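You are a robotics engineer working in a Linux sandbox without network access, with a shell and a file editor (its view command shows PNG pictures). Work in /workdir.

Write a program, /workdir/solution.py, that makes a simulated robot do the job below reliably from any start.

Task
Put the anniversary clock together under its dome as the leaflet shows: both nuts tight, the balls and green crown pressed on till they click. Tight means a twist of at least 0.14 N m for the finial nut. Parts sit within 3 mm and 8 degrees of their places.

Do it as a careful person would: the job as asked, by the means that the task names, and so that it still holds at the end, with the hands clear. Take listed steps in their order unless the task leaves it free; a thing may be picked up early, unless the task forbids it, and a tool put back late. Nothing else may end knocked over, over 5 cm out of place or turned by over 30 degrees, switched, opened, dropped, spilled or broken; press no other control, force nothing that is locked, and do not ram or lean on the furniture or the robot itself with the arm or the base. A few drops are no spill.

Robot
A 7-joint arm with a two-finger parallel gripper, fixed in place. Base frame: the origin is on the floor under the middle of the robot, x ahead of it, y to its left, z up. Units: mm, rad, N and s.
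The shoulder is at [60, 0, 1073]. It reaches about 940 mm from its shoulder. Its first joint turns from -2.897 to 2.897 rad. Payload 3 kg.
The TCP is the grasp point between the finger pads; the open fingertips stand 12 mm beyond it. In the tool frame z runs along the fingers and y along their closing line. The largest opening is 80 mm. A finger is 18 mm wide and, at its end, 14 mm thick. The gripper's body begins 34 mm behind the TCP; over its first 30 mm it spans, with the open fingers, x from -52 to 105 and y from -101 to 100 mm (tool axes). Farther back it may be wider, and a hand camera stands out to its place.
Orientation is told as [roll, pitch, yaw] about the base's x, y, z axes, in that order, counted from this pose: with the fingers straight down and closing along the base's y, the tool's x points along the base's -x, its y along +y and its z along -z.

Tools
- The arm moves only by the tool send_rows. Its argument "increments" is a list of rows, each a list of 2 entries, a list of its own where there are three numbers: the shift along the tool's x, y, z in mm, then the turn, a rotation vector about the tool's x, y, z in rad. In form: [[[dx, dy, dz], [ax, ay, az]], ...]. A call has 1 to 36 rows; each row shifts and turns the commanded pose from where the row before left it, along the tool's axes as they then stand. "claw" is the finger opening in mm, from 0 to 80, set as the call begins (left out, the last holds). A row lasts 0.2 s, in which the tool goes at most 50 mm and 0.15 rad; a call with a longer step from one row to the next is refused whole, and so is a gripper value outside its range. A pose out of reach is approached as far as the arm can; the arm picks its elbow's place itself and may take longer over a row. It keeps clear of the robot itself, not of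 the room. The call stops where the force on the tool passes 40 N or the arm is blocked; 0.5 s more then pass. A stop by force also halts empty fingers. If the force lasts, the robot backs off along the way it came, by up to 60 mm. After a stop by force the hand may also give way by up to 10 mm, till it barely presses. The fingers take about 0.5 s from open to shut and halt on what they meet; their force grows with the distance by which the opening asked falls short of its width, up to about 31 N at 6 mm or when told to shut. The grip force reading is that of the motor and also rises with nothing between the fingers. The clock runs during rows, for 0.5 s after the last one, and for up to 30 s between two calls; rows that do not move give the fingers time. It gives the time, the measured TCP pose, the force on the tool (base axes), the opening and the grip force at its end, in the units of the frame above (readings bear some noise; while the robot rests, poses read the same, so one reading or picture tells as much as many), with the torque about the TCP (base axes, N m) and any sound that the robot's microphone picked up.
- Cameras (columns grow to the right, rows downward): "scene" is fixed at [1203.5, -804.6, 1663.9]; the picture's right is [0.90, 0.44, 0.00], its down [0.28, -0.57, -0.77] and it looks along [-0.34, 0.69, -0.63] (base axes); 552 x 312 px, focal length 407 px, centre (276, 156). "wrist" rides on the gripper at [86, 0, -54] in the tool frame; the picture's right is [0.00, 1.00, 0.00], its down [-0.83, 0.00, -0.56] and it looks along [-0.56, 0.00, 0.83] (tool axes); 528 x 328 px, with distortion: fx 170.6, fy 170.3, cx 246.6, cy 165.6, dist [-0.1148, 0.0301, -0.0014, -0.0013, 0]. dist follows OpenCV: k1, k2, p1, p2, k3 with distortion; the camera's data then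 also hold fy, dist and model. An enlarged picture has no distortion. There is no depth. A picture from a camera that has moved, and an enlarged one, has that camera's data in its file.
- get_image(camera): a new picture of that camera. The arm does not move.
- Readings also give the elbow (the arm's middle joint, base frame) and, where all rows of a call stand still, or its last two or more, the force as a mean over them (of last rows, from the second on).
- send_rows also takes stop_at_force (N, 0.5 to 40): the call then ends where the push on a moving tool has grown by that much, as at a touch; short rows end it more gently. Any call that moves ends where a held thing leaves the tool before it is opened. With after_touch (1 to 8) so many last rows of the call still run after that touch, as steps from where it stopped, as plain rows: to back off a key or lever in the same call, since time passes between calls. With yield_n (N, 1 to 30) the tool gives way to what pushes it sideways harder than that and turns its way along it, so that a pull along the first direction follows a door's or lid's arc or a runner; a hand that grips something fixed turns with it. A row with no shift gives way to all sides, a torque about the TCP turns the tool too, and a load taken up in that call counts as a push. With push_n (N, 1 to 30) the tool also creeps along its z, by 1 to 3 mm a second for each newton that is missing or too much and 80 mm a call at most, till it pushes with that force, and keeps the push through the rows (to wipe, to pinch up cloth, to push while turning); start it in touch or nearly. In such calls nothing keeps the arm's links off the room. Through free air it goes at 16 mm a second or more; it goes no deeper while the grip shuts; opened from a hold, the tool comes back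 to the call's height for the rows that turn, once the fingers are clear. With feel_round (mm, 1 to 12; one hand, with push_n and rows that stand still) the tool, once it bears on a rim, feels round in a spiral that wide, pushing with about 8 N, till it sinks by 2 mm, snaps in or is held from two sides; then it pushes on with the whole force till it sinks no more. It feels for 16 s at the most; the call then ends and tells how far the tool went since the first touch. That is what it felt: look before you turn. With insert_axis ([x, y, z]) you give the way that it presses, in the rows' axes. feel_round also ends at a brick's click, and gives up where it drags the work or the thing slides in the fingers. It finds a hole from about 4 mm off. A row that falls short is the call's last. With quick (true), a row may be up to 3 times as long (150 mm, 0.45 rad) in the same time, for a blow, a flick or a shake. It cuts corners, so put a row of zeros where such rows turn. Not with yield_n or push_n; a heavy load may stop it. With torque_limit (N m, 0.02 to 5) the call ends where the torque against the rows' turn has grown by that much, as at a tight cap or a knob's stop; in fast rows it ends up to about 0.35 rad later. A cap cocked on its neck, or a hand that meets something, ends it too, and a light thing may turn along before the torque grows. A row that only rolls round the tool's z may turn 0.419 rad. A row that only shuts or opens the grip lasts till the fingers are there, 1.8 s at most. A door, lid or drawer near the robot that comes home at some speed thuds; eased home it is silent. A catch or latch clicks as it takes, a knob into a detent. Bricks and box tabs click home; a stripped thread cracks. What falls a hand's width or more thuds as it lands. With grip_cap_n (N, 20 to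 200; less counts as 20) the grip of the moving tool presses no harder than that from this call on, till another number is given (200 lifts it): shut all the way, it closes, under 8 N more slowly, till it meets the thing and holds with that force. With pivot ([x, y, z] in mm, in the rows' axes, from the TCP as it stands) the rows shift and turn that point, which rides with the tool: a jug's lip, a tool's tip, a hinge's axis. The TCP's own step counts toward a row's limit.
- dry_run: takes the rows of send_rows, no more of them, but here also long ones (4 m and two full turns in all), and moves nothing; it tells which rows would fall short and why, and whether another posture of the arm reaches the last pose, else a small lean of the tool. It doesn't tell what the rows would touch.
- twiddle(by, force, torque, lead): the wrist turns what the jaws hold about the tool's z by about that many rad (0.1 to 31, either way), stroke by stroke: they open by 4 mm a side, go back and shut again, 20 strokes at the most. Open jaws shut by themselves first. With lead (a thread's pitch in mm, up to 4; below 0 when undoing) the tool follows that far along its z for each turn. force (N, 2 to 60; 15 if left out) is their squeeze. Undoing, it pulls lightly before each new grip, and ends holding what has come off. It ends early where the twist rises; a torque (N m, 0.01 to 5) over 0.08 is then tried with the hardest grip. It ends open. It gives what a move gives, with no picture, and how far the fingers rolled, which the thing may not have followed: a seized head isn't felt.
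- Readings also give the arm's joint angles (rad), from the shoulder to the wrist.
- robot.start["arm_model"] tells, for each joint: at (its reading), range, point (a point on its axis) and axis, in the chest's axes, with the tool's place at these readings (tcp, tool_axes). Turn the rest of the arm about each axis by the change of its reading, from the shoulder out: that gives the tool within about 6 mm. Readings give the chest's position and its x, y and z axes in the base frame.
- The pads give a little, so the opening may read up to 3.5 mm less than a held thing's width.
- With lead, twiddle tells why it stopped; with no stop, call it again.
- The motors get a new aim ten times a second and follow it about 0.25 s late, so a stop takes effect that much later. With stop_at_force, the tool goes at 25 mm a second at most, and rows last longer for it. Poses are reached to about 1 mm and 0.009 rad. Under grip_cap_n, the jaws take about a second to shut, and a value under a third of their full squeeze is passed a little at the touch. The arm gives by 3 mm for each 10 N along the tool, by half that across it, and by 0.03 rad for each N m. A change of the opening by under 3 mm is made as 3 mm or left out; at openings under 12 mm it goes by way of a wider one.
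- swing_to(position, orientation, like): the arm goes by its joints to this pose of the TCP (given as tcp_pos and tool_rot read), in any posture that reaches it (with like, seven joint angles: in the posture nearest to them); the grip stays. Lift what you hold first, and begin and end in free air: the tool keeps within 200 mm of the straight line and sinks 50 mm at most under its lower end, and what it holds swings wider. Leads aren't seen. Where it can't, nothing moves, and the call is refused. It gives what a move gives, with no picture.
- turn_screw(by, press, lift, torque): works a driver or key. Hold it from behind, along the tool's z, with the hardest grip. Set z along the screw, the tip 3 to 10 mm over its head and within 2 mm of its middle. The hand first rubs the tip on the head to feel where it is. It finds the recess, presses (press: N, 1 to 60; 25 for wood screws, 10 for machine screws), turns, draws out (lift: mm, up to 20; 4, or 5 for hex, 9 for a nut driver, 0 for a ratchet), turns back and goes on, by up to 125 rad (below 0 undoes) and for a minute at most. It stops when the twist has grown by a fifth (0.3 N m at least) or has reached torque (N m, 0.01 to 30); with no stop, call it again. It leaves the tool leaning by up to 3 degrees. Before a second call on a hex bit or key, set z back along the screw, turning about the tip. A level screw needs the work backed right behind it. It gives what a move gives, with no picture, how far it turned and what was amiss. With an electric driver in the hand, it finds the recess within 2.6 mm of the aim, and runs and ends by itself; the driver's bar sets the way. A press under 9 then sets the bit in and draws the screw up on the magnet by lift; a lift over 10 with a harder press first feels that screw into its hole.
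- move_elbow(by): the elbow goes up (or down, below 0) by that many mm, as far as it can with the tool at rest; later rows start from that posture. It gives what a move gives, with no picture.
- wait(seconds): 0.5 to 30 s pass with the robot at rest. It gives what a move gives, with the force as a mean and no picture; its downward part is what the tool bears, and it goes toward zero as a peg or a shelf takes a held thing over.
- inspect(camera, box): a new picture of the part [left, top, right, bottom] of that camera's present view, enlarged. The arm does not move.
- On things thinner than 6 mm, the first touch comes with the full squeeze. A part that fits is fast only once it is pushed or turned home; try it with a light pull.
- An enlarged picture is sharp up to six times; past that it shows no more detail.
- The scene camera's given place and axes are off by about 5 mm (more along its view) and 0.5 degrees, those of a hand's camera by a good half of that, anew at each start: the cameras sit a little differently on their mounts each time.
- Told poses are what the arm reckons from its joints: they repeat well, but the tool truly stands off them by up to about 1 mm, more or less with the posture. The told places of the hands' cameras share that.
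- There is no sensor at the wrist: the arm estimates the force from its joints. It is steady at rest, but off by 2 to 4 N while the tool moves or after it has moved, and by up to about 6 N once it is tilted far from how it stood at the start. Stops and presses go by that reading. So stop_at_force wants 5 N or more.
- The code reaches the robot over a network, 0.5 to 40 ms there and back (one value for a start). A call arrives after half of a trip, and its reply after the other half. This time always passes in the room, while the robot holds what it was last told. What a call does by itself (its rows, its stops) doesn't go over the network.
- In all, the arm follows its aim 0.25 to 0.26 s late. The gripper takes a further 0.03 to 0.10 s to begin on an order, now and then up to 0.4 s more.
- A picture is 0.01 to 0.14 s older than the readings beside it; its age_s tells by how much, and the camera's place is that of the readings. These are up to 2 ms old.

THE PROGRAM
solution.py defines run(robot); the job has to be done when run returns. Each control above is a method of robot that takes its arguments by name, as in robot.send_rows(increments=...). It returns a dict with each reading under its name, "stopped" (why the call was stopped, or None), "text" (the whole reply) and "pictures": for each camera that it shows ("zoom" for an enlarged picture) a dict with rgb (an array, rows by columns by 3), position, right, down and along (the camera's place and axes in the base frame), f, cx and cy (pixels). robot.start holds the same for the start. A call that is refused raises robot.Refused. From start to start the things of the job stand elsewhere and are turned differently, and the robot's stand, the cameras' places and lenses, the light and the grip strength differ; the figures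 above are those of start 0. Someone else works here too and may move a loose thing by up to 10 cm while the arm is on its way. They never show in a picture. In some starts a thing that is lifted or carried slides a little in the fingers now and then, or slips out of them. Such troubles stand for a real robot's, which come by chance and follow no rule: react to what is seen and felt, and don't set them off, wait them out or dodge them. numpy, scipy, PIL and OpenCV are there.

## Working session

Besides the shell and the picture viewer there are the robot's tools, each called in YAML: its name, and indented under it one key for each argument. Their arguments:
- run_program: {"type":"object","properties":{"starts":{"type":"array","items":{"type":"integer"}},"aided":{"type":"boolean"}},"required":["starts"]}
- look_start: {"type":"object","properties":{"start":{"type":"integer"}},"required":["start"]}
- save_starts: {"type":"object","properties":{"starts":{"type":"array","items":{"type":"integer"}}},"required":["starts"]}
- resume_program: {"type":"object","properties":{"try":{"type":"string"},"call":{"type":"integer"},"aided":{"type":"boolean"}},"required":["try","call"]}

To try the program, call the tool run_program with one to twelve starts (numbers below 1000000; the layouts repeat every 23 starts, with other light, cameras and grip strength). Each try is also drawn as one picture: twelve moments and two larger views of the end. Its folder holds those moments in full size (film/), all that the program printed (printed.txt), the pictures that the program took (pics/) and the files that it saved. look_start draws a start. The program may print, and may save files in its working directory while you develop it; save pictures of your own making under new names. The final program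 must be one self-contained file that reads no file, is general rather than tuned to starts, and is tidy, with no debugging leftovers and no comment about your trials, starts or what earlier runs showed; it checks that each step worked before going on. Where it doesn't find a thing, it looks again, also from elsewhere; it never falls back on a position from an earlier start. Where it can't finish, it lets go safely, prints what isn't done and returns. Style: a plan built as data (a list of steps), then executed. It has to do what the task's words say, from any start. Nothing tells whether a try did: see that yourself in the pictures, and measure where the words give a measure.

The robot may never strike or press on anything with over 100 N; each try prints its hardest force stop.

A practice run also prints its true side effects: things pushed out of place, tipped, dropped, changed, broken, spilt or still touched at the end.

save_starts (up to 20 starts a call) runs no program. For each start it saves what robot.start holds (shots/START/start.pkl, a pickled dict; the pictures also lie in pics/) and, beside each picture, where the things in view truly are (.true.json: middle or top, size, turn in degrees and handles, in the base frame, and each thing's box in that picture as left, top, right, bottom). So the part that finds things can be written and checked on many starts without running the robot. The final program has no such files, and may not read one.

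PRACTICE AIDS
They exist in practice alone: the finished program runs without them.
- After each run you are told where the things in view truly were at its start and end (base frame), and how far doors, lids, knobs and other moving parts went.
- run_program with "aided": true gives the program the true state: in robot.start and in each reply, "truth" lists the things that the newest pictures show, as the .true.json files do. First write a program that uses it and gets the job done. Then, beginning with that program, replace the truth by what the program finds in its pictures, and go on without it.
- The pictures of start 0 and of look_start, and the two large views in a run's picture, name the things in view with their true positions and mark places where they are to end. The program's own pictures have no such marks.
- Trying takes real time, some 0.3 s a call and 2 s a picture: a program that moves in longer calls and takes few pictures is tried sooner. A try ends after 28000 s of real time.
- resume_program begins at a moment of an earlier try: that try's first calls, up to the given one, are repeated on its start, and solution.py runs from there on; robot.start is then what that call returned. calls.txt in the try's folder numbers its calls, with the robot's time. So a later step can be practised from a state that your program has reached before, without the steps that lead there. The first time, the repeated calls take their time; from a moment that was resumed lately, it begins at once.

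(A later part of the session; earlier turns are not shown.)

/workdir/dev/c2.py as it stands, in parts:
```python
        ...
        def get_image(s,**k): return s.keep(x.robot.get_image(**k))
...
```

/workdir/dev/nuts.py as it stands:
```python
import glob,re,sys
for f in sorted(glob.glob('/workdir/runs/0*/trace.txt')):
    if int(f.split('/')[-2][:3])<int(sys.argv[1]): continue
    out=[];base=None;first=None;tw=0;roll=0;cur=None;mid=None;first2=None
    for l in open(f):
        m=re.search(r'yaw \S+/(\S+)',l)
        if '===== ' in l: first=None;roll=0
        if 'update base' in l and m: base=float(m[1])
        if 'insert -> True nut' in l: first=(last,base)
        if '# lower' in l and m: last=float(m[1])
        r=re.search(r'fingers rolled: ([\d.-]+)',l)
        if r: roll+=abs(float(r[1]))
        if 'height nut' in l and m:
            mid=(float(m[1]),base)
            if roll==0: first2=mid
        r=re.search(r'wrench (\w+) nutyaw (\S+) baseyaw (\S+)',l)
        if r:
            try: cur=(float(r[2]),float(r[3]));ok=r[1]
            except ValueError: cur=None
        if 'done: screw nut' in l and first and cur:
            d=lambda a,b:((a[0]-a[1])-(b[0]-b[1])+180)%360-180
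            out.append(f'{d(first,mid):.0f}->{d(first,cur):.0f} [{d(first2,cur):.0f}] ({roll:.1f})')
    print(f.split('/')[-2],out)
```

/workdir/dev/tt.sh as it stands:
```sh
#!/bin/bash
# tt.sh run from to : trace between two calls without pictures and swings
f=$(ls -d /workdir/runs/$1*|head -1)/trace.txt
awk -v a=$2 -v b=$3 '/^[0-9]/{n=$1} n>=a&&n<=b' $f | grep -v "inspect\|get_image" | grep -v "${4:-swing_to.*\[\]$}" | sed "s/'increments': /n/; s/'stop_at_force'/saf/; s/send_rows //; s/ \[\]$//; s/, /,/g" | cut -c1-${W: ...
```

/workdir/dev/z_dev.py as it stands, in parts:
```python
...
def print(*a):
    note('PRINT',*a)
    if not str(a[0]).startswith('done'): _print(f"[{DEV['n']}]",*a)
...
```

```bash
cd /workdir && W=170 dev/tt.sh 050_start102 528 590 | grep -v "update\|move\|swing" | cut -c1-150; ls runs/050_start102; sed -n 535,538p runs/050_start102/calls.txt | cut -c1-300
```

```text
528 {n3} -> 900.6 [446.0,487.8,887.2] [-0.002,0.0,2.916] F[-0.7,-1.9,1.3] w33.1
529 {n9,saf: 8.0} -> 903.0 [446.7,487.2,861.9] [-0.002,0.0,2.916] F[-1.9,-1.4,3.2] w33.1
530 {n2,'claw': 0.0} -> 904.1 [447.0,487.0,862.1] [-0.003,0.0,2.91] F[-1.5,-0.3,1.7] w18.2
531 {n2} -> 905.0 [446.9,487.0,862.1] [-0.002,0.002,2.815] F[-1.4,1.4,2.6] w18.2
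532 {n2} -> 906.0 [447.0,486.9,862.0] [0.0,0.0,2.711] F[0.1,-1.7,4.4] w18.5
533 {n2} -> 906.9 [447.2,486.7,862.0] [0.0,0.0,2.613] F[-1.8,-1.3,4.7] w18.2
534 {n2} -> 907.8 [447.2,486.6,861.9] [0.0,0.0,2.511] F[-1.1,-2.7,4.9] w18.0
535 {n2} -> 908.7 [447.2,486.4,861.9] [0.0,0.0,2.407] F[0.9,-1.6,3.5] w17.3
536 {n2} -> 909.6 [446.8,486.7,861.9] [0.0,0.0,2.318] F[1.3,-2.3,3.1] w17.3
537 {n2} -> 910.6 [446.7,486.7,861.9] [0.0,0.0,2.216] F[-0.3,-3.4,4.8] w17.3
538 {n2} -> 911.5 [446.8,486.7,861.8] [0.0,0.0,2.115] F[0.1,-2.6,3.0] w17.3
539 {n2} -> 912.4 [446.7,486.8,861.7] [0.0,0.0,2.012] F[0.0,-2.1,3.4] w17.3
540 {n2} -> 913.4 [446.6,486.8,861.7] [0.0,-0.002,1.911] F[0.5,-1.5,4.2] w17.3
541 {n2} -> 914.3 [446.5,486.9,861.7] [0.0,0.0,1.817] F[0.2,-2.2,4.2] w17.3
542 {n2} -> 915.2 [446.3,486.9,861.8] [0.0,0.0,1.716] F[-1.2,-1.4,3.6] w17.3
   # wrench False nutyaw 124.0 baseyaw -133.0
544 {n2,'claw': 33.0} -> 916.4 [446.4,486.4,861.7] [-0.002,0.0,1.714] F[-3.0,-1.6,3.9] w33.1
545 {n6} -> 918.1 [446.7,486.0,931.0] [0.0,0.0,1.714] F[-1.3,-1.0,-0.6] w33.4
   # PRINT trouble (screw nut 1 tight): the nut is not tight
   # STATE 545
   # height nut -0.5 ERR [-0.1,-0.1,-1.4] tilt 0/0 yaw -13/124.0
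551 {n2,'claw': 33.0} -> 925.8 [442.5,551.2,1000.3] [0.0,-0.002,-0.677] F[0.3,-2.7,1.0] w33.4
554 {n3} -> 929.4 [445.9,486.5,887.2] [0.003,0.0,0.293] F[-0.8,-1.3,1.3] w33.4
555 {n9,saf: 8.0} -> 931.7 [446.4,486.6,862.0] [0.004,0.0,0.291] F[-0.3,-1.0,2.8] w33.4
556 {n2,'claw': 0.0} -> 932.8 [446.3,486.3,862.3] [0.004,0.0,0.29] F[-0.9,-2.4,3.3] w17.3
557 twiddle {'by': 25,'force': 15,'torque': 0.2,'lead': 1.0} -> 994.5 [445.0,485.9,863.4] [-0.009,-0.005,-1.539] F[0.1,-1.2,0.9] w28.1 ['fingers rolle
558 twiddle {'by': 31,'force': 15,'torque': 0.2,'lead': 1.0} -> 1015.8 [445.0,486.1,863.1] [0.007,0.003,1.703] F[-0.5,-1.8,0.2] w29.5 ['fingers rolled
559 twiddle {'by': 31,'force': 15,'torque': 0.2,'lead': 1.0} -> 1079.3 [444.4,485.7,863.2] [-0.003,0.003,-1.415] F[-0.1,-1.4,-0.3] w28.3 ['fingers rol
560 twiddle {'by': 31,'force': 15,'torque': 0.2,'lead': 1.0} -> 1104.7 [444.5,485.3,863.4] [-0.002,0.004,-0.59] F[-0.5,-1.2,1.0] w28.1 ['fingers rolle
561 {n2,'claw': 33.0} -> 1105.8 [444.5,485.3,863.4] [-0.002,0.004,-0.59] F[-0.5,-1.0,1.1] w33.1
562 {n6} -> 1107.5 [444.8,485.5,934.5] [-0.002,0.004,-0.59] F[-0.5,-1.3,-1.5] w33.1
   # height nut 0.0 ERR [-0.1,0.1,-1.4] tilt 0/0 yaw -14/124.0
568 {n2,'claw': 33.0} -> 1115.9 [525.1,514.1,1000.7] [0.002,0.0,2.986] F[-0.1,-1.7,0.6] w33.1
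571 {n3} -> 1118.8 [444.1,485.4,886.3] [0.0,-0.002,-3.121] F[0.0,-1.3,0.5] w33.1
572 {n9,saf: 8.0} -> 1121.1 [443.8,484.3,862.0] [-0.002,0.0,-3.121] F[0.1,-1.2,2.6] w33.1
573 {n2,'claw': 0.0} -> 1122.2 [443.4,484.7,862.0] [-0.002,0.0,-3.129] F[-1.8,-1.2,4.4] w18.0
574 {n2} -> 1123.2 [443.3,484.6,862.0] [-0.002,0.0,3.063] F[-0.6,-1.4,3.8] w18.2
575 {n2} -> 1124.1 [443.3,484.6,862.0] [-0.002,0.0,2.964] F[-1.0,-1.1,2.8] w18.5
576 {n2} -> 1125.0 [443.3,484.5,862.0] [-0.002,0.0,2.861] F[-0.5,-2.7,3.5] w18.5
577 {n2} -> 1125.9 [443.5,484.5,862.0] [-0.002,0.0,2.76] F[-0.6,-1.7,4.6] w18.5
578 {n2} -> 1126.9 [443.4,484.3,862.0] [-0.002,0.0,2.657] F[-0.1,-2.5,5.4] w18.0
579 {n2} -> 1127.8 [443.5,484.1,862.1] [0.0,0.0,2.557] F[-0.9,-2.3,4.2] w17.8
580 {n2} -> 1128.7 [443.5,484.0,862.0] [-0.002,0.0,2.459] F[-0.6,-1.4,4.2] w17.3
581 {n2} -> 1129.6 [443.3,484.0,862.0] [-0.001,0.0,2.363] F[-3.0,-4.3,4.3] w17.3
582 {n2} -> 1130.6 [442.9,484.4,862.0] [-0.002,0.0,2.264] F[-1.7,-4.2,4.4] w17.3
583 {n2} -> 1131.5 [442.7,484.4,861.9] [-0.002,0.0,2.166] F[-1.3,-3.4,4.5] w17.3
584 {n2} -> 1132.4 [442.5,484.8,861.9] [-0.002,0.0,2.061] F[-3.0,-4.4,4.5] w17.3
585 {n2} -> 1133.3 [442.4,484.8,861.9] [-0.002,-0.002,1.967] F[-2.5,0.3,0.8] w17.3
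   # wrench True nutyaw 92.0 baseyaw -134.0
587 {n2,'claw': 33.0} -> 1134.5 [443.3,484.2,862.0] [-0.002,0.0,1.957] F[-1.1,-1.0,-0.1] w33.4
588 {n6} -> 1136.2 [443.1,484.4,931.9] [-0.002,0.0,1.959] F[0.5,-1.3,-0.6] w33.4
   # PRINT done: screw nut 1 tight
   # end screw nut 1 tight True 790s real 10s cpu
   # ===== screw nut 2 tight
   # STATE 588
calls.txt
film
film.png
looks.pkl
pics
printed.txt
solution.py
states.pkl
trace.txt
535 908.7 s send_rows
536 909.6 s send_rows
537 910.6 s send_rows
538 911.5 s send_rows
```

```bash
cd /workdir && python3 dev/nuts.py 50; grep -o "heard[^']*'" runs/050*/trace.txt | sort | uniq -c | grep -v snap; cat > solution.py <<'EOF'
import numpy as np
def run(robot):
    def rows(r,**k): return robot.send_rows(increments=r,**k)
    Z=[[0,0,0],[0,0,0]]
    def tq():
        v=[robot.wait(seconds=0.5) for _ in range(4)]
        return np.mean([r['wrist_torque'][2] for r in v]),v[-1]
    def yaws():
        r=robot.get_image(camera='wrist');T=r.get('truth',[])
        n=[t for t in T if t['name']=='finial nut' and t['centre'][2]>800];b=[t for t in T if t['name']=='clock base']
        return [t['yaw'] for t in n],[t['yaw'] for t in b]
    print(yaws())
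    for k,a in enumerate([0.2]*14+[-0.05]*4+[-0.1]*4):
        r=rows([[[0,0,0],[0,0,a/2]]]*2+[Z])
        t1,r1=tq();y=yaws()
        r2=rows([Z]*2,claw=24);t0,r0=tq()
        r3=rows([Z]*3,claw=0)
        print(k,a,'load %.3f'%(t1-t0),'raw %.3f'%t1,'open',r1['grip_width'],'gf',r1['grip_force'],'yaw',r1['tool_rot'][2],r0['tool_rot'][2],y,r.get('heard'),r.get('stopped'),r3['grip_width'])
EOF
```

```text
050_start102 ['42->74 [75] (71.2)', '5->15 [15] (41.6)']
050_start113 ['9->15 [14] (38.3)', '6->14 [15] (37.7)']
050_start92 ['3->20 [20] (37.7)', '14->20 [21] (37.7)']
050_start93 ['11->18 [18] (38.0)', '9->20 [19] (37.4)']
050_start96 ['8->18 [18] (36.1)', '8->17 [18] (38.0)']
050_start99 ['8->31 [30] (38.2)', '6->14 [14] (40.8)']
      1 runs/050_start92/trace.txt:heard: thud, thud'
```

resume_program:
  try: "050_start102"
  call: 530
  aided: true

```text
start 102: the program ran to its end; ended at 1165 s after 265 calls; force stops 0; side effects: ac nut0 is still touched; picture: runs/051_start102/film.png
truly, at the start (base frame, mm): clock base middle [480.0, 524.0, 801.0], turned -132.0 degrees; pendulum middle [260.0, 817.0, 769.0], turned 55.0 degrees; pillar foot middle [399.0, 623.0, 746.0], turned -178.0 degrees; clock pillar middle [300.0, 441.0, 771.0], turned 124.0 degrees; pillar foot middle [470.0, 700.0, 746.0], turned 95.0 degrees; clock pillar middle [47.0, 647.0, 771.0], turned -131.0 degrees; clock platform middle [596.0, 249.0, 751.0], turned 142.0 degrees; clock movement middle [411.0, 780.0, 781.0], turned 36.0 degrees; glass dome middle [799.0, 373.0, 860.0], turned 26.0 degrees; pendulum ball middle [17.0, 725.0, 749.0], turned -75.0 degrees; pendulum ball middle [95.0, 624.0, 749.0], turned -96.0 degrees; pendulum ball middle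 [285.0, 490.0, 749.0], turned 114.0 degrees; pendulum ball middle [164.0, 764.0, 760.0], turned -128.0 degrees; finial nut middle [468.0, 322.0, 749.0], turned -69.0 degrees; finial nut middle [392.0, 347.0, 749.0], turned 53.0 degrees; clock crown middle [333.0, 653.0, 748.0], turned -135.0 degrees
truly, at the end (base frame, mm): clock base middle [478.0, 521.0, 801.0], turned -133.0 degrees; pendulum middle [478.0, 521.0, 804.0], turned 138.0 degrees; clock pillar middle [511.0, 557.0, 814.0], turned 115.0 degrees; pillar foot middle [446.0, 486.0, 777.0], turned -172.0 degrees; clock pillar middle [446.0, 486.0, 814.0], turned -174.0 degrees; clock platform middle [478.0, 521.0, 852.0], turned -132.0 degrees; clock movement middle [411.0, 780.0, 781.0], turned 36.0 degrees; glass dome middle [799.0, 373.0, 860.0], turned 26.0 degrees; pendulum ball middle [459.0, 539.0, 789.0], turned 175.0 degrees; pendulum ball middle [497.0, 504.0, 789.0], turned -112.0 degrees; finial nut middle [446.0, 486.0, 865.0], turned 144.0 degrees; finial nut middle [392.0, 347.0, 749.0], turned 53.0 degrees; clock crown middle [333.0, 653.0, 748.0], turned -135.0 degrees; platform rest middle [571.0, 345.0, 749.0], turned -67.0 degrees; clock parts board middle [183.0, 716.0, 749.0], turned -54.0 degrees; clock leaflet middle [606.0, 833.0, 873.0], turned -47.0 degrees
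([158.0], [-133.0])
0 0.2 load 0.012 raw -0.053 open 18.5 gf 28.0 yaw 2.71 2.71 ([157.0], [-133.0]) None None 18.2
1 0.2 load -0.020 raw -0.105 open 18.0 gf 28.1 yaw 2.508 2.508 ([156.0], [-133.0]) None None 18.0
2 0.2 load 0.072 raw 0.072 open 17.3 gf 28.0 yaw 2.315 2.315 ([156.0], [-133.0]) None None 17.3
3 0.2 load 0.070 raw 0.062 open 17.5 gf 28.5 yaw 2.112 2.11 ([149.0], [-133.0]) None None 17.5
4 0.2 load 0.085 raw 0.075 open 17.8 gf 28.1 yaw 1.911 1.911 ([141.0], [-133.0]) None None 17.8
5 0.2 load 0.095 raw 0.072 open 18.2 gf 28.2 yaw 1.711 1.711 ([136.0], [-133.0]) None None 18.2
6 0.2 load 0.058 raw 0.062 open 18.2 gf 27.7 yaw 1.513 1.513 ([135.0], [-133.0]) None None 18.2
7 0.2 load -0.025 raw -0.075 open 17.8 gf 27.8 yaw 1.305 1.312 ([136.0], [-133.0]) None None 17.5
8 0.2 load 0.133 raw 0.050 open 17.3 gf 28.5 yaw 1.115 1.114 ([135.0], [-133.0]) None None 17.3
9 0.2 load 0.065 raw 0.015 open 17.5 gf 27.7 yaw 0.915 0.913 ([126.0], [-133.0]) None None 17.5
10 0.2 load 0.177 raw 0.120 open 18.0 gf 28.0 yaw 0.714 0.712 ([121.0], [-133.0]) None None 18.0
11 0.2 load 0.035 raw -0.028 open 18.2 gf 28.4 yaw 0.51 0.508 ([119.0], [-133.0]) None None 18.5
12 0.2 load -0.090 raw -0.115 open 18.0 gf 27.7 yaw 0.305 0.313 ([118.0], [-133.0]) None None 18.0
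13 0.2 load 0.035 raw -0.060 open 17.3 gf 28.2 yaw 0.108 0.108 ([119.0], [-133.0]) None None 17.3
14 -0.05 load -0.120 raw -0.217 open 17.3 gf 27.6 yaw 0.157 0.157 ([120.0], [-133.0]) None None 17.3
15 -0.05 load -0.145 raw -0.273 open 17.3 gf 28.4 yaw 0.206 0.206 ([123.0], [-133.0]) None None 17.3
16 -0.05 load -0.090 raw -0.238 open 17.3 gf 28.0 yaw 0.257 0.257 ([125.0], [-133.0]) None None 17.3
17 -0.05 load -0.177 raw -0.320 open 17.3 gf 28.3 yaw 0.305 0.314 ([126.0], [-133.0]) None None 17.3
18 -0.1 load -0.105 raw -0.247 open 17.3 gf 28.0 yaw 0.408 0.408 ([133.0], [-133.0]) None None 17.3
19 -0.1 load -0.133 raw -0.273 open 17.5 gf 28.1 yaw 0.508 0.508 ([137.0], [-133.0]) None None 17.3
20 -0.1 load -0.127 raw -0.215 open 17.8 gf 28.0 yaw 0.607 0.607 ([140.0], [-133.0]) None None 17.5
21 -0.1 load -0.145 raw -0.245 open 17.8 gf 28.1 yaw 0.707 0.707 ([144.0], [-133.0]) None None 17.8
```

```bash
cd /workdir; ls; wc -l src/*.py; cat dev/build.sh; cat /tmp/ed.py; dev/build.sh; wc -l solution.py
```

```text
__pycache__
dev
mont.py
pics
runs
shots
show_truth.py
solution.py
src
start0
tr.py
   309 src/a_geometry.py
    88 src/b_parts.py
   250 src/c_vision.py
   167 src/d_arm.py
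    87 src/e_camera.py
   225 src/f_room.py
   301 src/g_planner.py
   213 src/h_chart.py
   259 src/i_eyes.py
   489 src/j_worker.py
    62 src/y_plan.py
  2450 total
#!/bin/bash
# build.sh [extra files]: concatenates src into solution.py
cd /workdir; cat src/[a-z]_*.py "$@" > solution.py; python3 -m py_compile solution.py
def rep(f,a,b):
    p='/workdir/src/'+f;s=open(p).read();assert s.count(a)==1,(f,s.count(a),a);open(p,'w').write(s.replace(a,b))
2450 solution.py
```

```bash
cd /workdir; cat src/b_parts.py src/f_room.py
```

```text
# ---------------------------------------------------------------------------
# The kit and what else stands on the table. A part's z is its axis as built, from its underside.
# ---------------------------------------------------------------------------

ROD_X, ROD_TOP, PLINTH_TOP = 48.0, 121.0, 31.0
PIN_CIRCLE, BOARD_TOP = 26.0, 10.7


def pin(radius, bottom, top, x=0.0, y=0.0):
    return Lathe([(radius, bottom), (radius, top - 1.1), (radius - 1.1, top)], frame((x, y, 0)), smooth=(0, 1))


def stadium(half_length, radius):
    return np.r_[circle(radius, 11, (half_length - radius, 0), -np.pi / 2, np.pi / 2),
                 circle(radius, 11, (radius - half_length, 0), np.pi / 2, 1.5 * np.pi)]


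def quarter(index):
    return frame(turn=Z * index * np.pi / 2)


BASE_SHAPE = Shape(
    [Lathe([(81.6, 0), (81.6, 8.5), (75, 21.1), (64.75, 21.11), (64.75, 27.4), (61.8, PLINTH_TOP)], smooth=(0, 1, 3)),
     Lathe([(6.2, PLINTH_TOP), (6.2, 33.8)], smooth=(0,)), pin(2.2, 33.8, 60)]
    + [Lathe([(3, PLINTH_TOP), (3, 105), (3, ROD_TOP - 1.2), (1.8, ROD_TOP)], frame(X * side * ROD_X), smooth=(0, 2))
       for side in (-1, 1)], step=2.0)
PENDULUM_SHAPE = Shape(
    [Lathe([(10, 0), (10, 5.7), (5.2, 9.9), (5.2, 40), (7.35, 43.1), (7.35, 52.6), (3, 57.8)], smooth=(0, 3))]
    + [solid for k in range(4) for solid in (
        Lathe([(5.95, 0), (5.95, 4.9)], quarter(k) @ frame(X * PIN_CIRCLE)),
        pin(2.25, 4.9, 14.3, *level(k * np.pi / 2)[:2] * PIN_CIRCLE),
        Prism(rectangle(7, 3.05, (15, 0)), 0.5, 3.5, quarter(k)))], step=1.0)
BALL_SHAPE = Shape([Sphere(9.8, frame(Z * 8.3))], step=0.5)
LOOSE_BALL_SHAPE = Shape(BALL_SHAPE.solids, [Horizon(*BALL_SHAPE.solids)], step=0.5)
BALL_MOUTH = ((5.9, 8.2), (4.1, 8.2), (2.7, 6.7))
FOOT_SHAPE = Shape([Lathe([(10.5, 0), (10.5, 12)])], [Rings([(5.35, 0), (5.35, 12)])], step=0.8)
PILLAR_SHAPE = Shape([Lathe([(7.9, 0), (7.9, 62)])], [Rings([(5.3, 0), (5.3, 62)])], step=1.0)
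PLATFORM_SHAPE = Shape([Prism(stadium(60, 17), 0, 4.1), pin(2.45, 4.1, 14, -13), pin(2.45, 4.1, 14, 13)],
                       [Rings([(4.3, 0), (4.3, 4.1)], frame(X * side * ROD_X)) for side in (-1, 1)], step=1.5)
NUT_SHAPE = Shape([Lathe([(9.55, 0), (9.55, 12.9), (5.4, 15.9), (6.9, 20.9), (1.3, 30)])], [Rings([(4.55, 0)])], step=0.7)
MOVEMENT_SHAPE = Shape(
    [Lathe([(29, -15.9), (30, -14.9), (30, 11.2), (31.8, 11.3), (31.8, 15.7), (29.1, 16.9)],
           frame(Z * 41, X * np.pi / 2), smooth=(2,)),
     Prism(rectangle(23.5, 14.4), 0, 12), Lathe([(7, 70), (7, 74)], smooth=(0,)), pin(2.4, 74, 82.2)], step=1.5)
CROWN_SHAPE = Shape([Lathe([(8.45, 0), (8.45, 11.1), (4.2, 13.2)], smooth=(2,)), Sphere(7.25, frame(Z * 19.3)),
                     Lathe([(3, 25.6), (0.4, 31.2)], smooth=(0, 1))], [Rings([(3.9, 0)])], step=0.7)
DOME_SHAPE = Shape(
    [Lathe([(69, 0), (69, 2.5)], smooth=(0,)), Lathe([(67.3, 2.5), (67.3, 145.3)], smooth=(0, 1)),
     Sphere(67.3, frame(Z * 145.3)),
     Lathe([(11.7, 209.5), (11.7, 212.7), (5.3, 216.2), (5.3, 221.3), (11.45, 225.6), (11.45, 235), (6, 240.3)],
           smooth=(0,))], step=2.0, through=[Rings([(67, 2.5)])])
BOARD_SHAPE = Shape([Prism(rectangle(110, 55), 0, BOARD_TOP)]
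                    + [pin(2.4, BOARD_TOP, 19, x, y) for x in (-75, -25, 25, 75) for y in (-26, 26)], step=3.0)
REST_SHAPE = Shape([Prism(rectangle(60, 30), 0, 5.2)] + [Prism(rectangle(4, 30, (x, 0)), 5.2, 17) for x in (-34, 34)],
                   step=2.0)
LEAFLET_SHAPE = Shape([Prism(rectangle(211, 152, (0, 152)), -2, 0, frame(Z * 2, X * np.pi / 3))], step=6.0)


def across_hand(outline, low, high):
    """A solid with an (x, z) outline in the tool's frame, between two places on the closing line."""
    return Prism(outline, -max(low, high), -min(low, high), frame(turn=X * np.pi / 2))


def finger_solids(side, face):
    tip = [(-9, -6), (9, -6), (9, 10.5), (7.5, 12), (-7.5, 12), (-9, 10.5)]
    return [across_hand(outline, side * (face + inner), side * (face + outer)) for outline, inner, outer in (
        (tip, 0, 14.5), (rectangle(10, 4.5, (0, -10.5)), 9, 21), (rectangle(11, 9.5, (0, -24.5)), 11, 26))]


FINGERS = {side: Shape(finger_solids(side, 0)) for side in (-1, 1)}
FINGER_LINES = {side: Shape([Prism(rectangle(7, 4, (0, side * 5)), -4, 11)], [Strokes(np.array([
    [(8.87, 9.45, -4.87), (8.87, 9.45, 10)], [(9.17, 14.32, -4.87), (9.17, 14.32, 10)],
    [(7.37, 2, 12), (7.37, 12.8, 12)], [(-7.67, 2, -4.87), (-7.67, 7.45, -4.87)]]) * (1, side, 1))], 0.5, True)
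    for side in (-1, 1)}
PALM = Shape([across_hand([(-29, -112), (29, -112), (24.5, -70), (20.5, -45), (15.5, -34), (-15.5, -34),
                           (-20.5, -45), (-24.5, -70)], -102, 102)])


@functools.cache
def hand_shape(opening):
    """The gripper with its camera, in the tool's frame."""
    return Shape(PALM.solids + finger_solids(-1, opening / 2) + finger_solids(1, opening / 2) + [
        Prism(rectangle(11, 15, (-41, 0)), -84, -45),
        across_hand([(90, -83), (110, -68), (94, -47), (74, -61)], -15, 15),
        across_hand([(28, -99), (82, -76), (78, -65), (24, -88)], -6, 6),
        Lathe([(45, -200), (45, -108)]), Prism(rectangle(36, 30, (0, -62)), -152, -108)])


# ---------------------------------------------------------------------------
# Kinds of things, the ways to hold them, and what is known to stand where
# ---------------------------------------------------------------------------

ROUND = 24
GLIMPSED = 4.0
UPRIGHT, LYING = np.eye(4), frame(turn=Y * np.pi / 2)


@dataclass(eq=False)
class Hold:
    """A way to hold a part: the tool's pose in the part's frame, and the part's width there.
    play: how much narrower the part may turn out, where the fingertips only just reach its widest place."""
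    pose: np.ndarray
    width: float
    cost: float = 0.0
    play: float = 0.0


def holds(point, width, leans, depths, spins=range(0, 360, 360 // ROUND), cost=0.0, asides=(0,)):
    """Holds across a part's axis. The hand spins about the axis and leans (degrees) about its closing line; the
    gripped point lies one of the depths beyond the TCP (the first is the best) and maybe aside from the pads' middle."""
    return [Hold(frame(point, Z * np.radians(spin)) @ frame(turn=Y * np.radians(lean)) @ frame(turn=HAND_DOWN)
                 @ frame((aside, 0, -depth)), width, cost + 0.05 * abs(depth - depths[0]))
            for spin in spins for lean in leans for depth in depths for aside in asides]


@dataclass(eq=False)
class Kind:
    """turns: in how many equal steps about its axis it fits alike. rests: the turns in which it can lie.
    sections: the heights at which its colour is looked for. berth: the room to leave round it.
    holds: those to build it in with. pinch_at: where else it can be held to move it on the table."""
    name: str
    shape: Shape
    colour: str = "brass"
    count: int = 1
    turns: int = ROUND
    rests: tuple = (UPRIGHT,)
    either_way_up: bool = False
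    sections: tuple = ()
    berth: float = 0.0
    holds: list = field(default_factory=list)
    pinch_at: tuple = ()


BASE = Kind("base", BASE_SHAPE, turns=2, sections=(8,))
PENDULUM = Kind("pendulum", PENDULUM_SHAPE, turns=4, pinch_at=(Z * 48,),
                holds=holds(Z * 48, 14.7, (0, -15, 15, -30, 30, 45), (3.5,)))
BALL = Kind("ball", BALL_SHAPE, "pale", 4, sections=(12,), pinch_at=(Z * 8.3,),
            holds=holds(Z * 8.3, 19, (-10, 10, -17, 17, -25, 25, 35), (5, 7.5))
            + holds(Z * 8.3, 19, (-12, 12, 20), (7,), cost=0.7, asides=(-3.5, 3.5)))
FOOT = Kind("foot", FOOT_SHAPE, count=2, rests=(UPRIGHT, LYING), either_way_up=True, pinch_at=(Z * 7,),
            holds=holds(Z * 6, 21, (0, -15, 15), (7.5, 9.5)) + holds(Z * 7.5, 21, (-30, 30), (9,))
            + holds(Z * 6, 21, (-90, 90, -60, 60), (3.5, 7), cost=0.5))
PILLAR = Kind("pillar", PILLAR_SHAPE, "green", 2, rests=(UPRIGHT, LYING), either_way_up=True,
              pinch_at=(Z * 9, Z * 31, Z * 53), holds=holds(Z * 53, 15.7, (0, -90, 90), (3.5, 6))
              + holds(Z * 53, 15.7, (-15, 15, -30, 30, 45, 60, -60), (3.5, 7.5), cost=0.2))
PLATFORM = Kind("platform", PLATFORM_SHAPE, turns=2, sections=(3,), pinch_at=((-13, 0, 11), (13, 0, 11)),
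                holds=holds(Z * 2, 34, (0, -15, 15), (11, 12.5), (0, 180))
                + holds(Z * 11, 31, (0, -15, 15, -30, 30), (7, 9.5), (90, 270), cost=0.5)
                + holds(Z * 2, 34, (0,), (11, 12.5), (0, 180), cost=0.8, asides=(-28, 28)))
NUT = Kind("nut", NUT_SHAPE, count=2, rests=(UPRIGHT, LYING), pinch_at=(Z * 6.4, Z * 20),
           holds=holds(Z * 6.4, 19, (0, -90, 90), (3.5, 7))
           + holds(Z * 6.4, 19, (-75, 75, -60, 60), (5, 7.5), cost=1.0) + holds(Z * 6.4, 19, (45, -45), (5, 7.5), cost=2.2))
MOVEMENT = Kind("movement", MOVEMENT_SHAPE, "any", turns=1, sections=(6, 30, 55), pinch_at=(Z * 81.7,),
                holds=holds(Z * 54, 32.8, (0, -15, 15, -30, 30), (3.5,), (0, 180))
                + holds(Z * 41, 60, (-28, 28), (6,), (90, 270), cost=0.8))
CROWN = Kind("crown", CROWN_SHAPE, "green", rests=(UPRIGHT, frame(turn=Y * np.radians(97))), pinch_at=(Z * 7, Z * 19),
             holds=holds(Z * 9, 17, (0, -90, 90), (3.5, 5.5, 7))
             + holds(Z * 9, 17, (-75, 75, -60, 60, 45, -45), (5.5, 8), cost=1.0))
DOME = Kind("dome", DOME_SHAPE, "any", sections=(2,), berth=4,
            holds=holds(Z * 230, 23, (0, -15, -30, -45, -60), (3.5,)) + holds(Z * 230, 23, (15, 30, 45, 60), (3.5,), cost=0.8))
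BOARD = Kind("board", BOARD_SHAPE, "wood", turns=2)
REST = Kind("rest", REST_SHAPE, "any", turns=2, sections=(4,))
LEAFLET = Kind("leaflet", LEAFLET_SHAPE, "pale", turns=1, sections=(4,), berth=3)
COLUMN = Kind("robot's own column", Shape([Lathe([(100, -333), (100, 70)])], step=10.0), berth=10)
PARTS = (BASE, PENDULUM, BALL, FOOT, PILLAR, PLATFORM, NUT, MOVEMENT, CROWN, DOME)
SMALL_PARTS = (BALL, FOOT, PILLAR, NUT, CROWN)


@dataclass(eq=False)
class Thing:
    """doubt: by how far its pose may be off. built: it is on the clock. fast: nothing more is to be done to it.
    members: the things that it stands for, where it is a group. righted: a ball whose hole showed from no side."""
    kind: Kind
    pose: np.ndarray
    doubt: float = 0.0
    built: bool = False
    fast: bool = False
    members: tuple = ()
    righted: bool = False

    @property
    def middle(self):
        return carry(self.pose, self.kind.shape.middle)

    @property
    def corners(self):
        return carry(self.pose, np.concatenate(self.kind.shape.hulls))

    @property
    def looks(self):
        return LOOSE_BALL_SHAPE if self.kind is BALL and not self.built else self.kind.shape

    @property
    def tilt(self):
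        return angle_between(self.pose[:3, 2], Z)


def beyond(corners, points):
    """How far the points lie outside the outline round some corners, as seen from above."""
    outline = cv2.convexHull(np.float32(corners[:, :2]))
    return -np.array([cv2.pointPolygonTest(outline, (float(x), float(y)), True) for x, y, _ in points])


def distance_from(thing, points):
    return beyond(thing.corners, points)


def pinches(thing, yaws=range(0, 360, 15), pitches=(0, -15, 15, -30, 30, 40), depths=(5, 8)):
    """Holds from any side on a thing as it lies, closing about square on its surface."""
    skin, found = carry(thing.pose, thing.kind.shape.skin), []
    for rank, point in enumerate(carry(thing.pose, np.reshape(thing.kind.pinch_at, (-1, 3)))):
        for yaw, pitch, depth in grid(np.radians(yaws), np.radians(pitches), depths):
            tool = hand_at(point, yaw, pitch) @ frame(-Z * depth)
            x, y, z = carry(inverse(tool), skin).T
            across = y[(np.abs(x) < 9) & (z < 12) & (z > -5)]
            inner = y[(np.abs(x) < 8) & (z < 9.5) & (z > -5)]
            askew = abs(np.sin(2 * angle_between(tool[:3, 1], thing.pose[:3, 2])))
            if askew < 0.6 and len(inner):
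                play = np.ptp(across) - np.ptp(inner)
                cost = 1 + 2 * askew + 2 * abs(tool[:3, 1] @ thing.pose[:3, 2]) + 0.3 * rank + 0.05 * depth + 1.5 * (play > 4)
                found.append(Hold(inverse(thing.pose) @ tool @ frame(Y * (across.min() + across.max()) / 2), np.ptp(across),
                                  cost, play))
    return found


class Room:
    """The things on the table, and the one in the hand with the hold on it. bare_points: where the table was seen.
    lost: what is to be searched for. mistaken: what was glimpsed from afar, and was not there at a closer look."""

    def __init__(self):
        self.table = 740.0
        self.things, self.lost, self.mistaken = [], [], []
        self.bare_points = np.zeros((0, 3))
        self.held, self.grasp = None, None

    def all(self, kind):
        return [thing for thing in self.things if thing.kind is kind]

    def loose(self, kind):
        return [thing for thing in self.all(kind) if not thing.built]

    def built(self):
        return [thing for thing in self.things if thing.built]

    def missing(self, kinds):
        return [kind for kind in kinds if len(self.all(kind)) < kind.count]

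    def standing(self, *without):
        return [thing for thing in self.things if thing is not self.held and thing not in without]

    def group(self, kind):
        """As one thing: the pendulum with its balls, or the base with all that is fixed to it."""
        root = self.all(kind)[0]
        members = [thing for thing in self.built()
                   if (thing.kind in (PENDULUM, BALL)) == (kind is PENDULUM) and thing.kind is not DOME]
        pieces = [(thing.kind.shape, inverse(root.pose) @ thing.pose) for thing in members]
        shape = Shape([solid for shape, pose in pieces for solid in placed(shape.solids, pose)],
                      [mark for shape, pose in pieces for mark in placed(shape.marks, pose)], kind.shape.step)
        return Thing(replace(kind, shape=shape), root.pose, built=True, members=tuple(members))

    def put(self, thing, pose):
        """Note a new pose. A group takes its members along, and the base all that is built on it."""
        change = pose @ np.linalg.inv(thing.pose)
        riders = self.built() if any(member.kind is BASE for member in thing.members) else thing.members
        for rider in riders:
            rider.pose = change @ rider.pose
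        thing.pose = pose

    def lose(self, thing):
        """Note that a thing is not where it was thought to be."""
        self.lost.append(thing)
        if thing.doubt >= GLIMPSED:
            self.mistaken.append(thing)
        if thing in self.things:
            self.things.remove(thing)
        if thing is self.held:
            self.held = None


class Obstacles:
    """Things and the table, as something to keep clear of."""

    FAR = 25.0

    def __init__(self, things, table, berth=lambda thing: thing.kind.berth + thing.doubt):
        self.table = table
        self.things = [(thing.middle, thing.kind.shape.radius, carry(thing.pose, thing.kind.shape.skin), berth(thing))
                       for thing in things]

    def clearance(self, shape, pose):
        """The least gap between the shape at this pose and the things."""
        middle, least = carry(pose, shape.middle), self.FAR
        for centre, radius, skin, berth in self.things:
            if np.linalg.norm(centre - middle) < shape.radius + radius + berth + self.FAR:
                least = min(least, shape.outside(pose, skin, least + berth).min() - berth)
        return least

    def headroom(self, shape, poses):
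        """The gap between the shape and the table at each pose, less an allowance for errors in its turn."""
        corners = np.concatenate(shape.hulls)
        heights = poses[..., 2, :3] @ corners.T + poses[..., 2, 3:] - 0.025 * np.linalg.norm(corners, axis=1)
        return heights.min(-1) - self.table

    def link_clearance(self, links):
        """The least gap between the forearm, given as points, and the table or the things."""
        least = links[..., 2].min() - self.table
        for centre, radius, skin, berth in self.things:
            near = links[np.linalg.norm(links - centre, axis=-1) < radius + LINK_RADIUS + berth + self.FAR]
            if len(near):
                least = min(least, cdist(near, skin[::4]).min() - berth)
        return least - LINK_RADIUS
```

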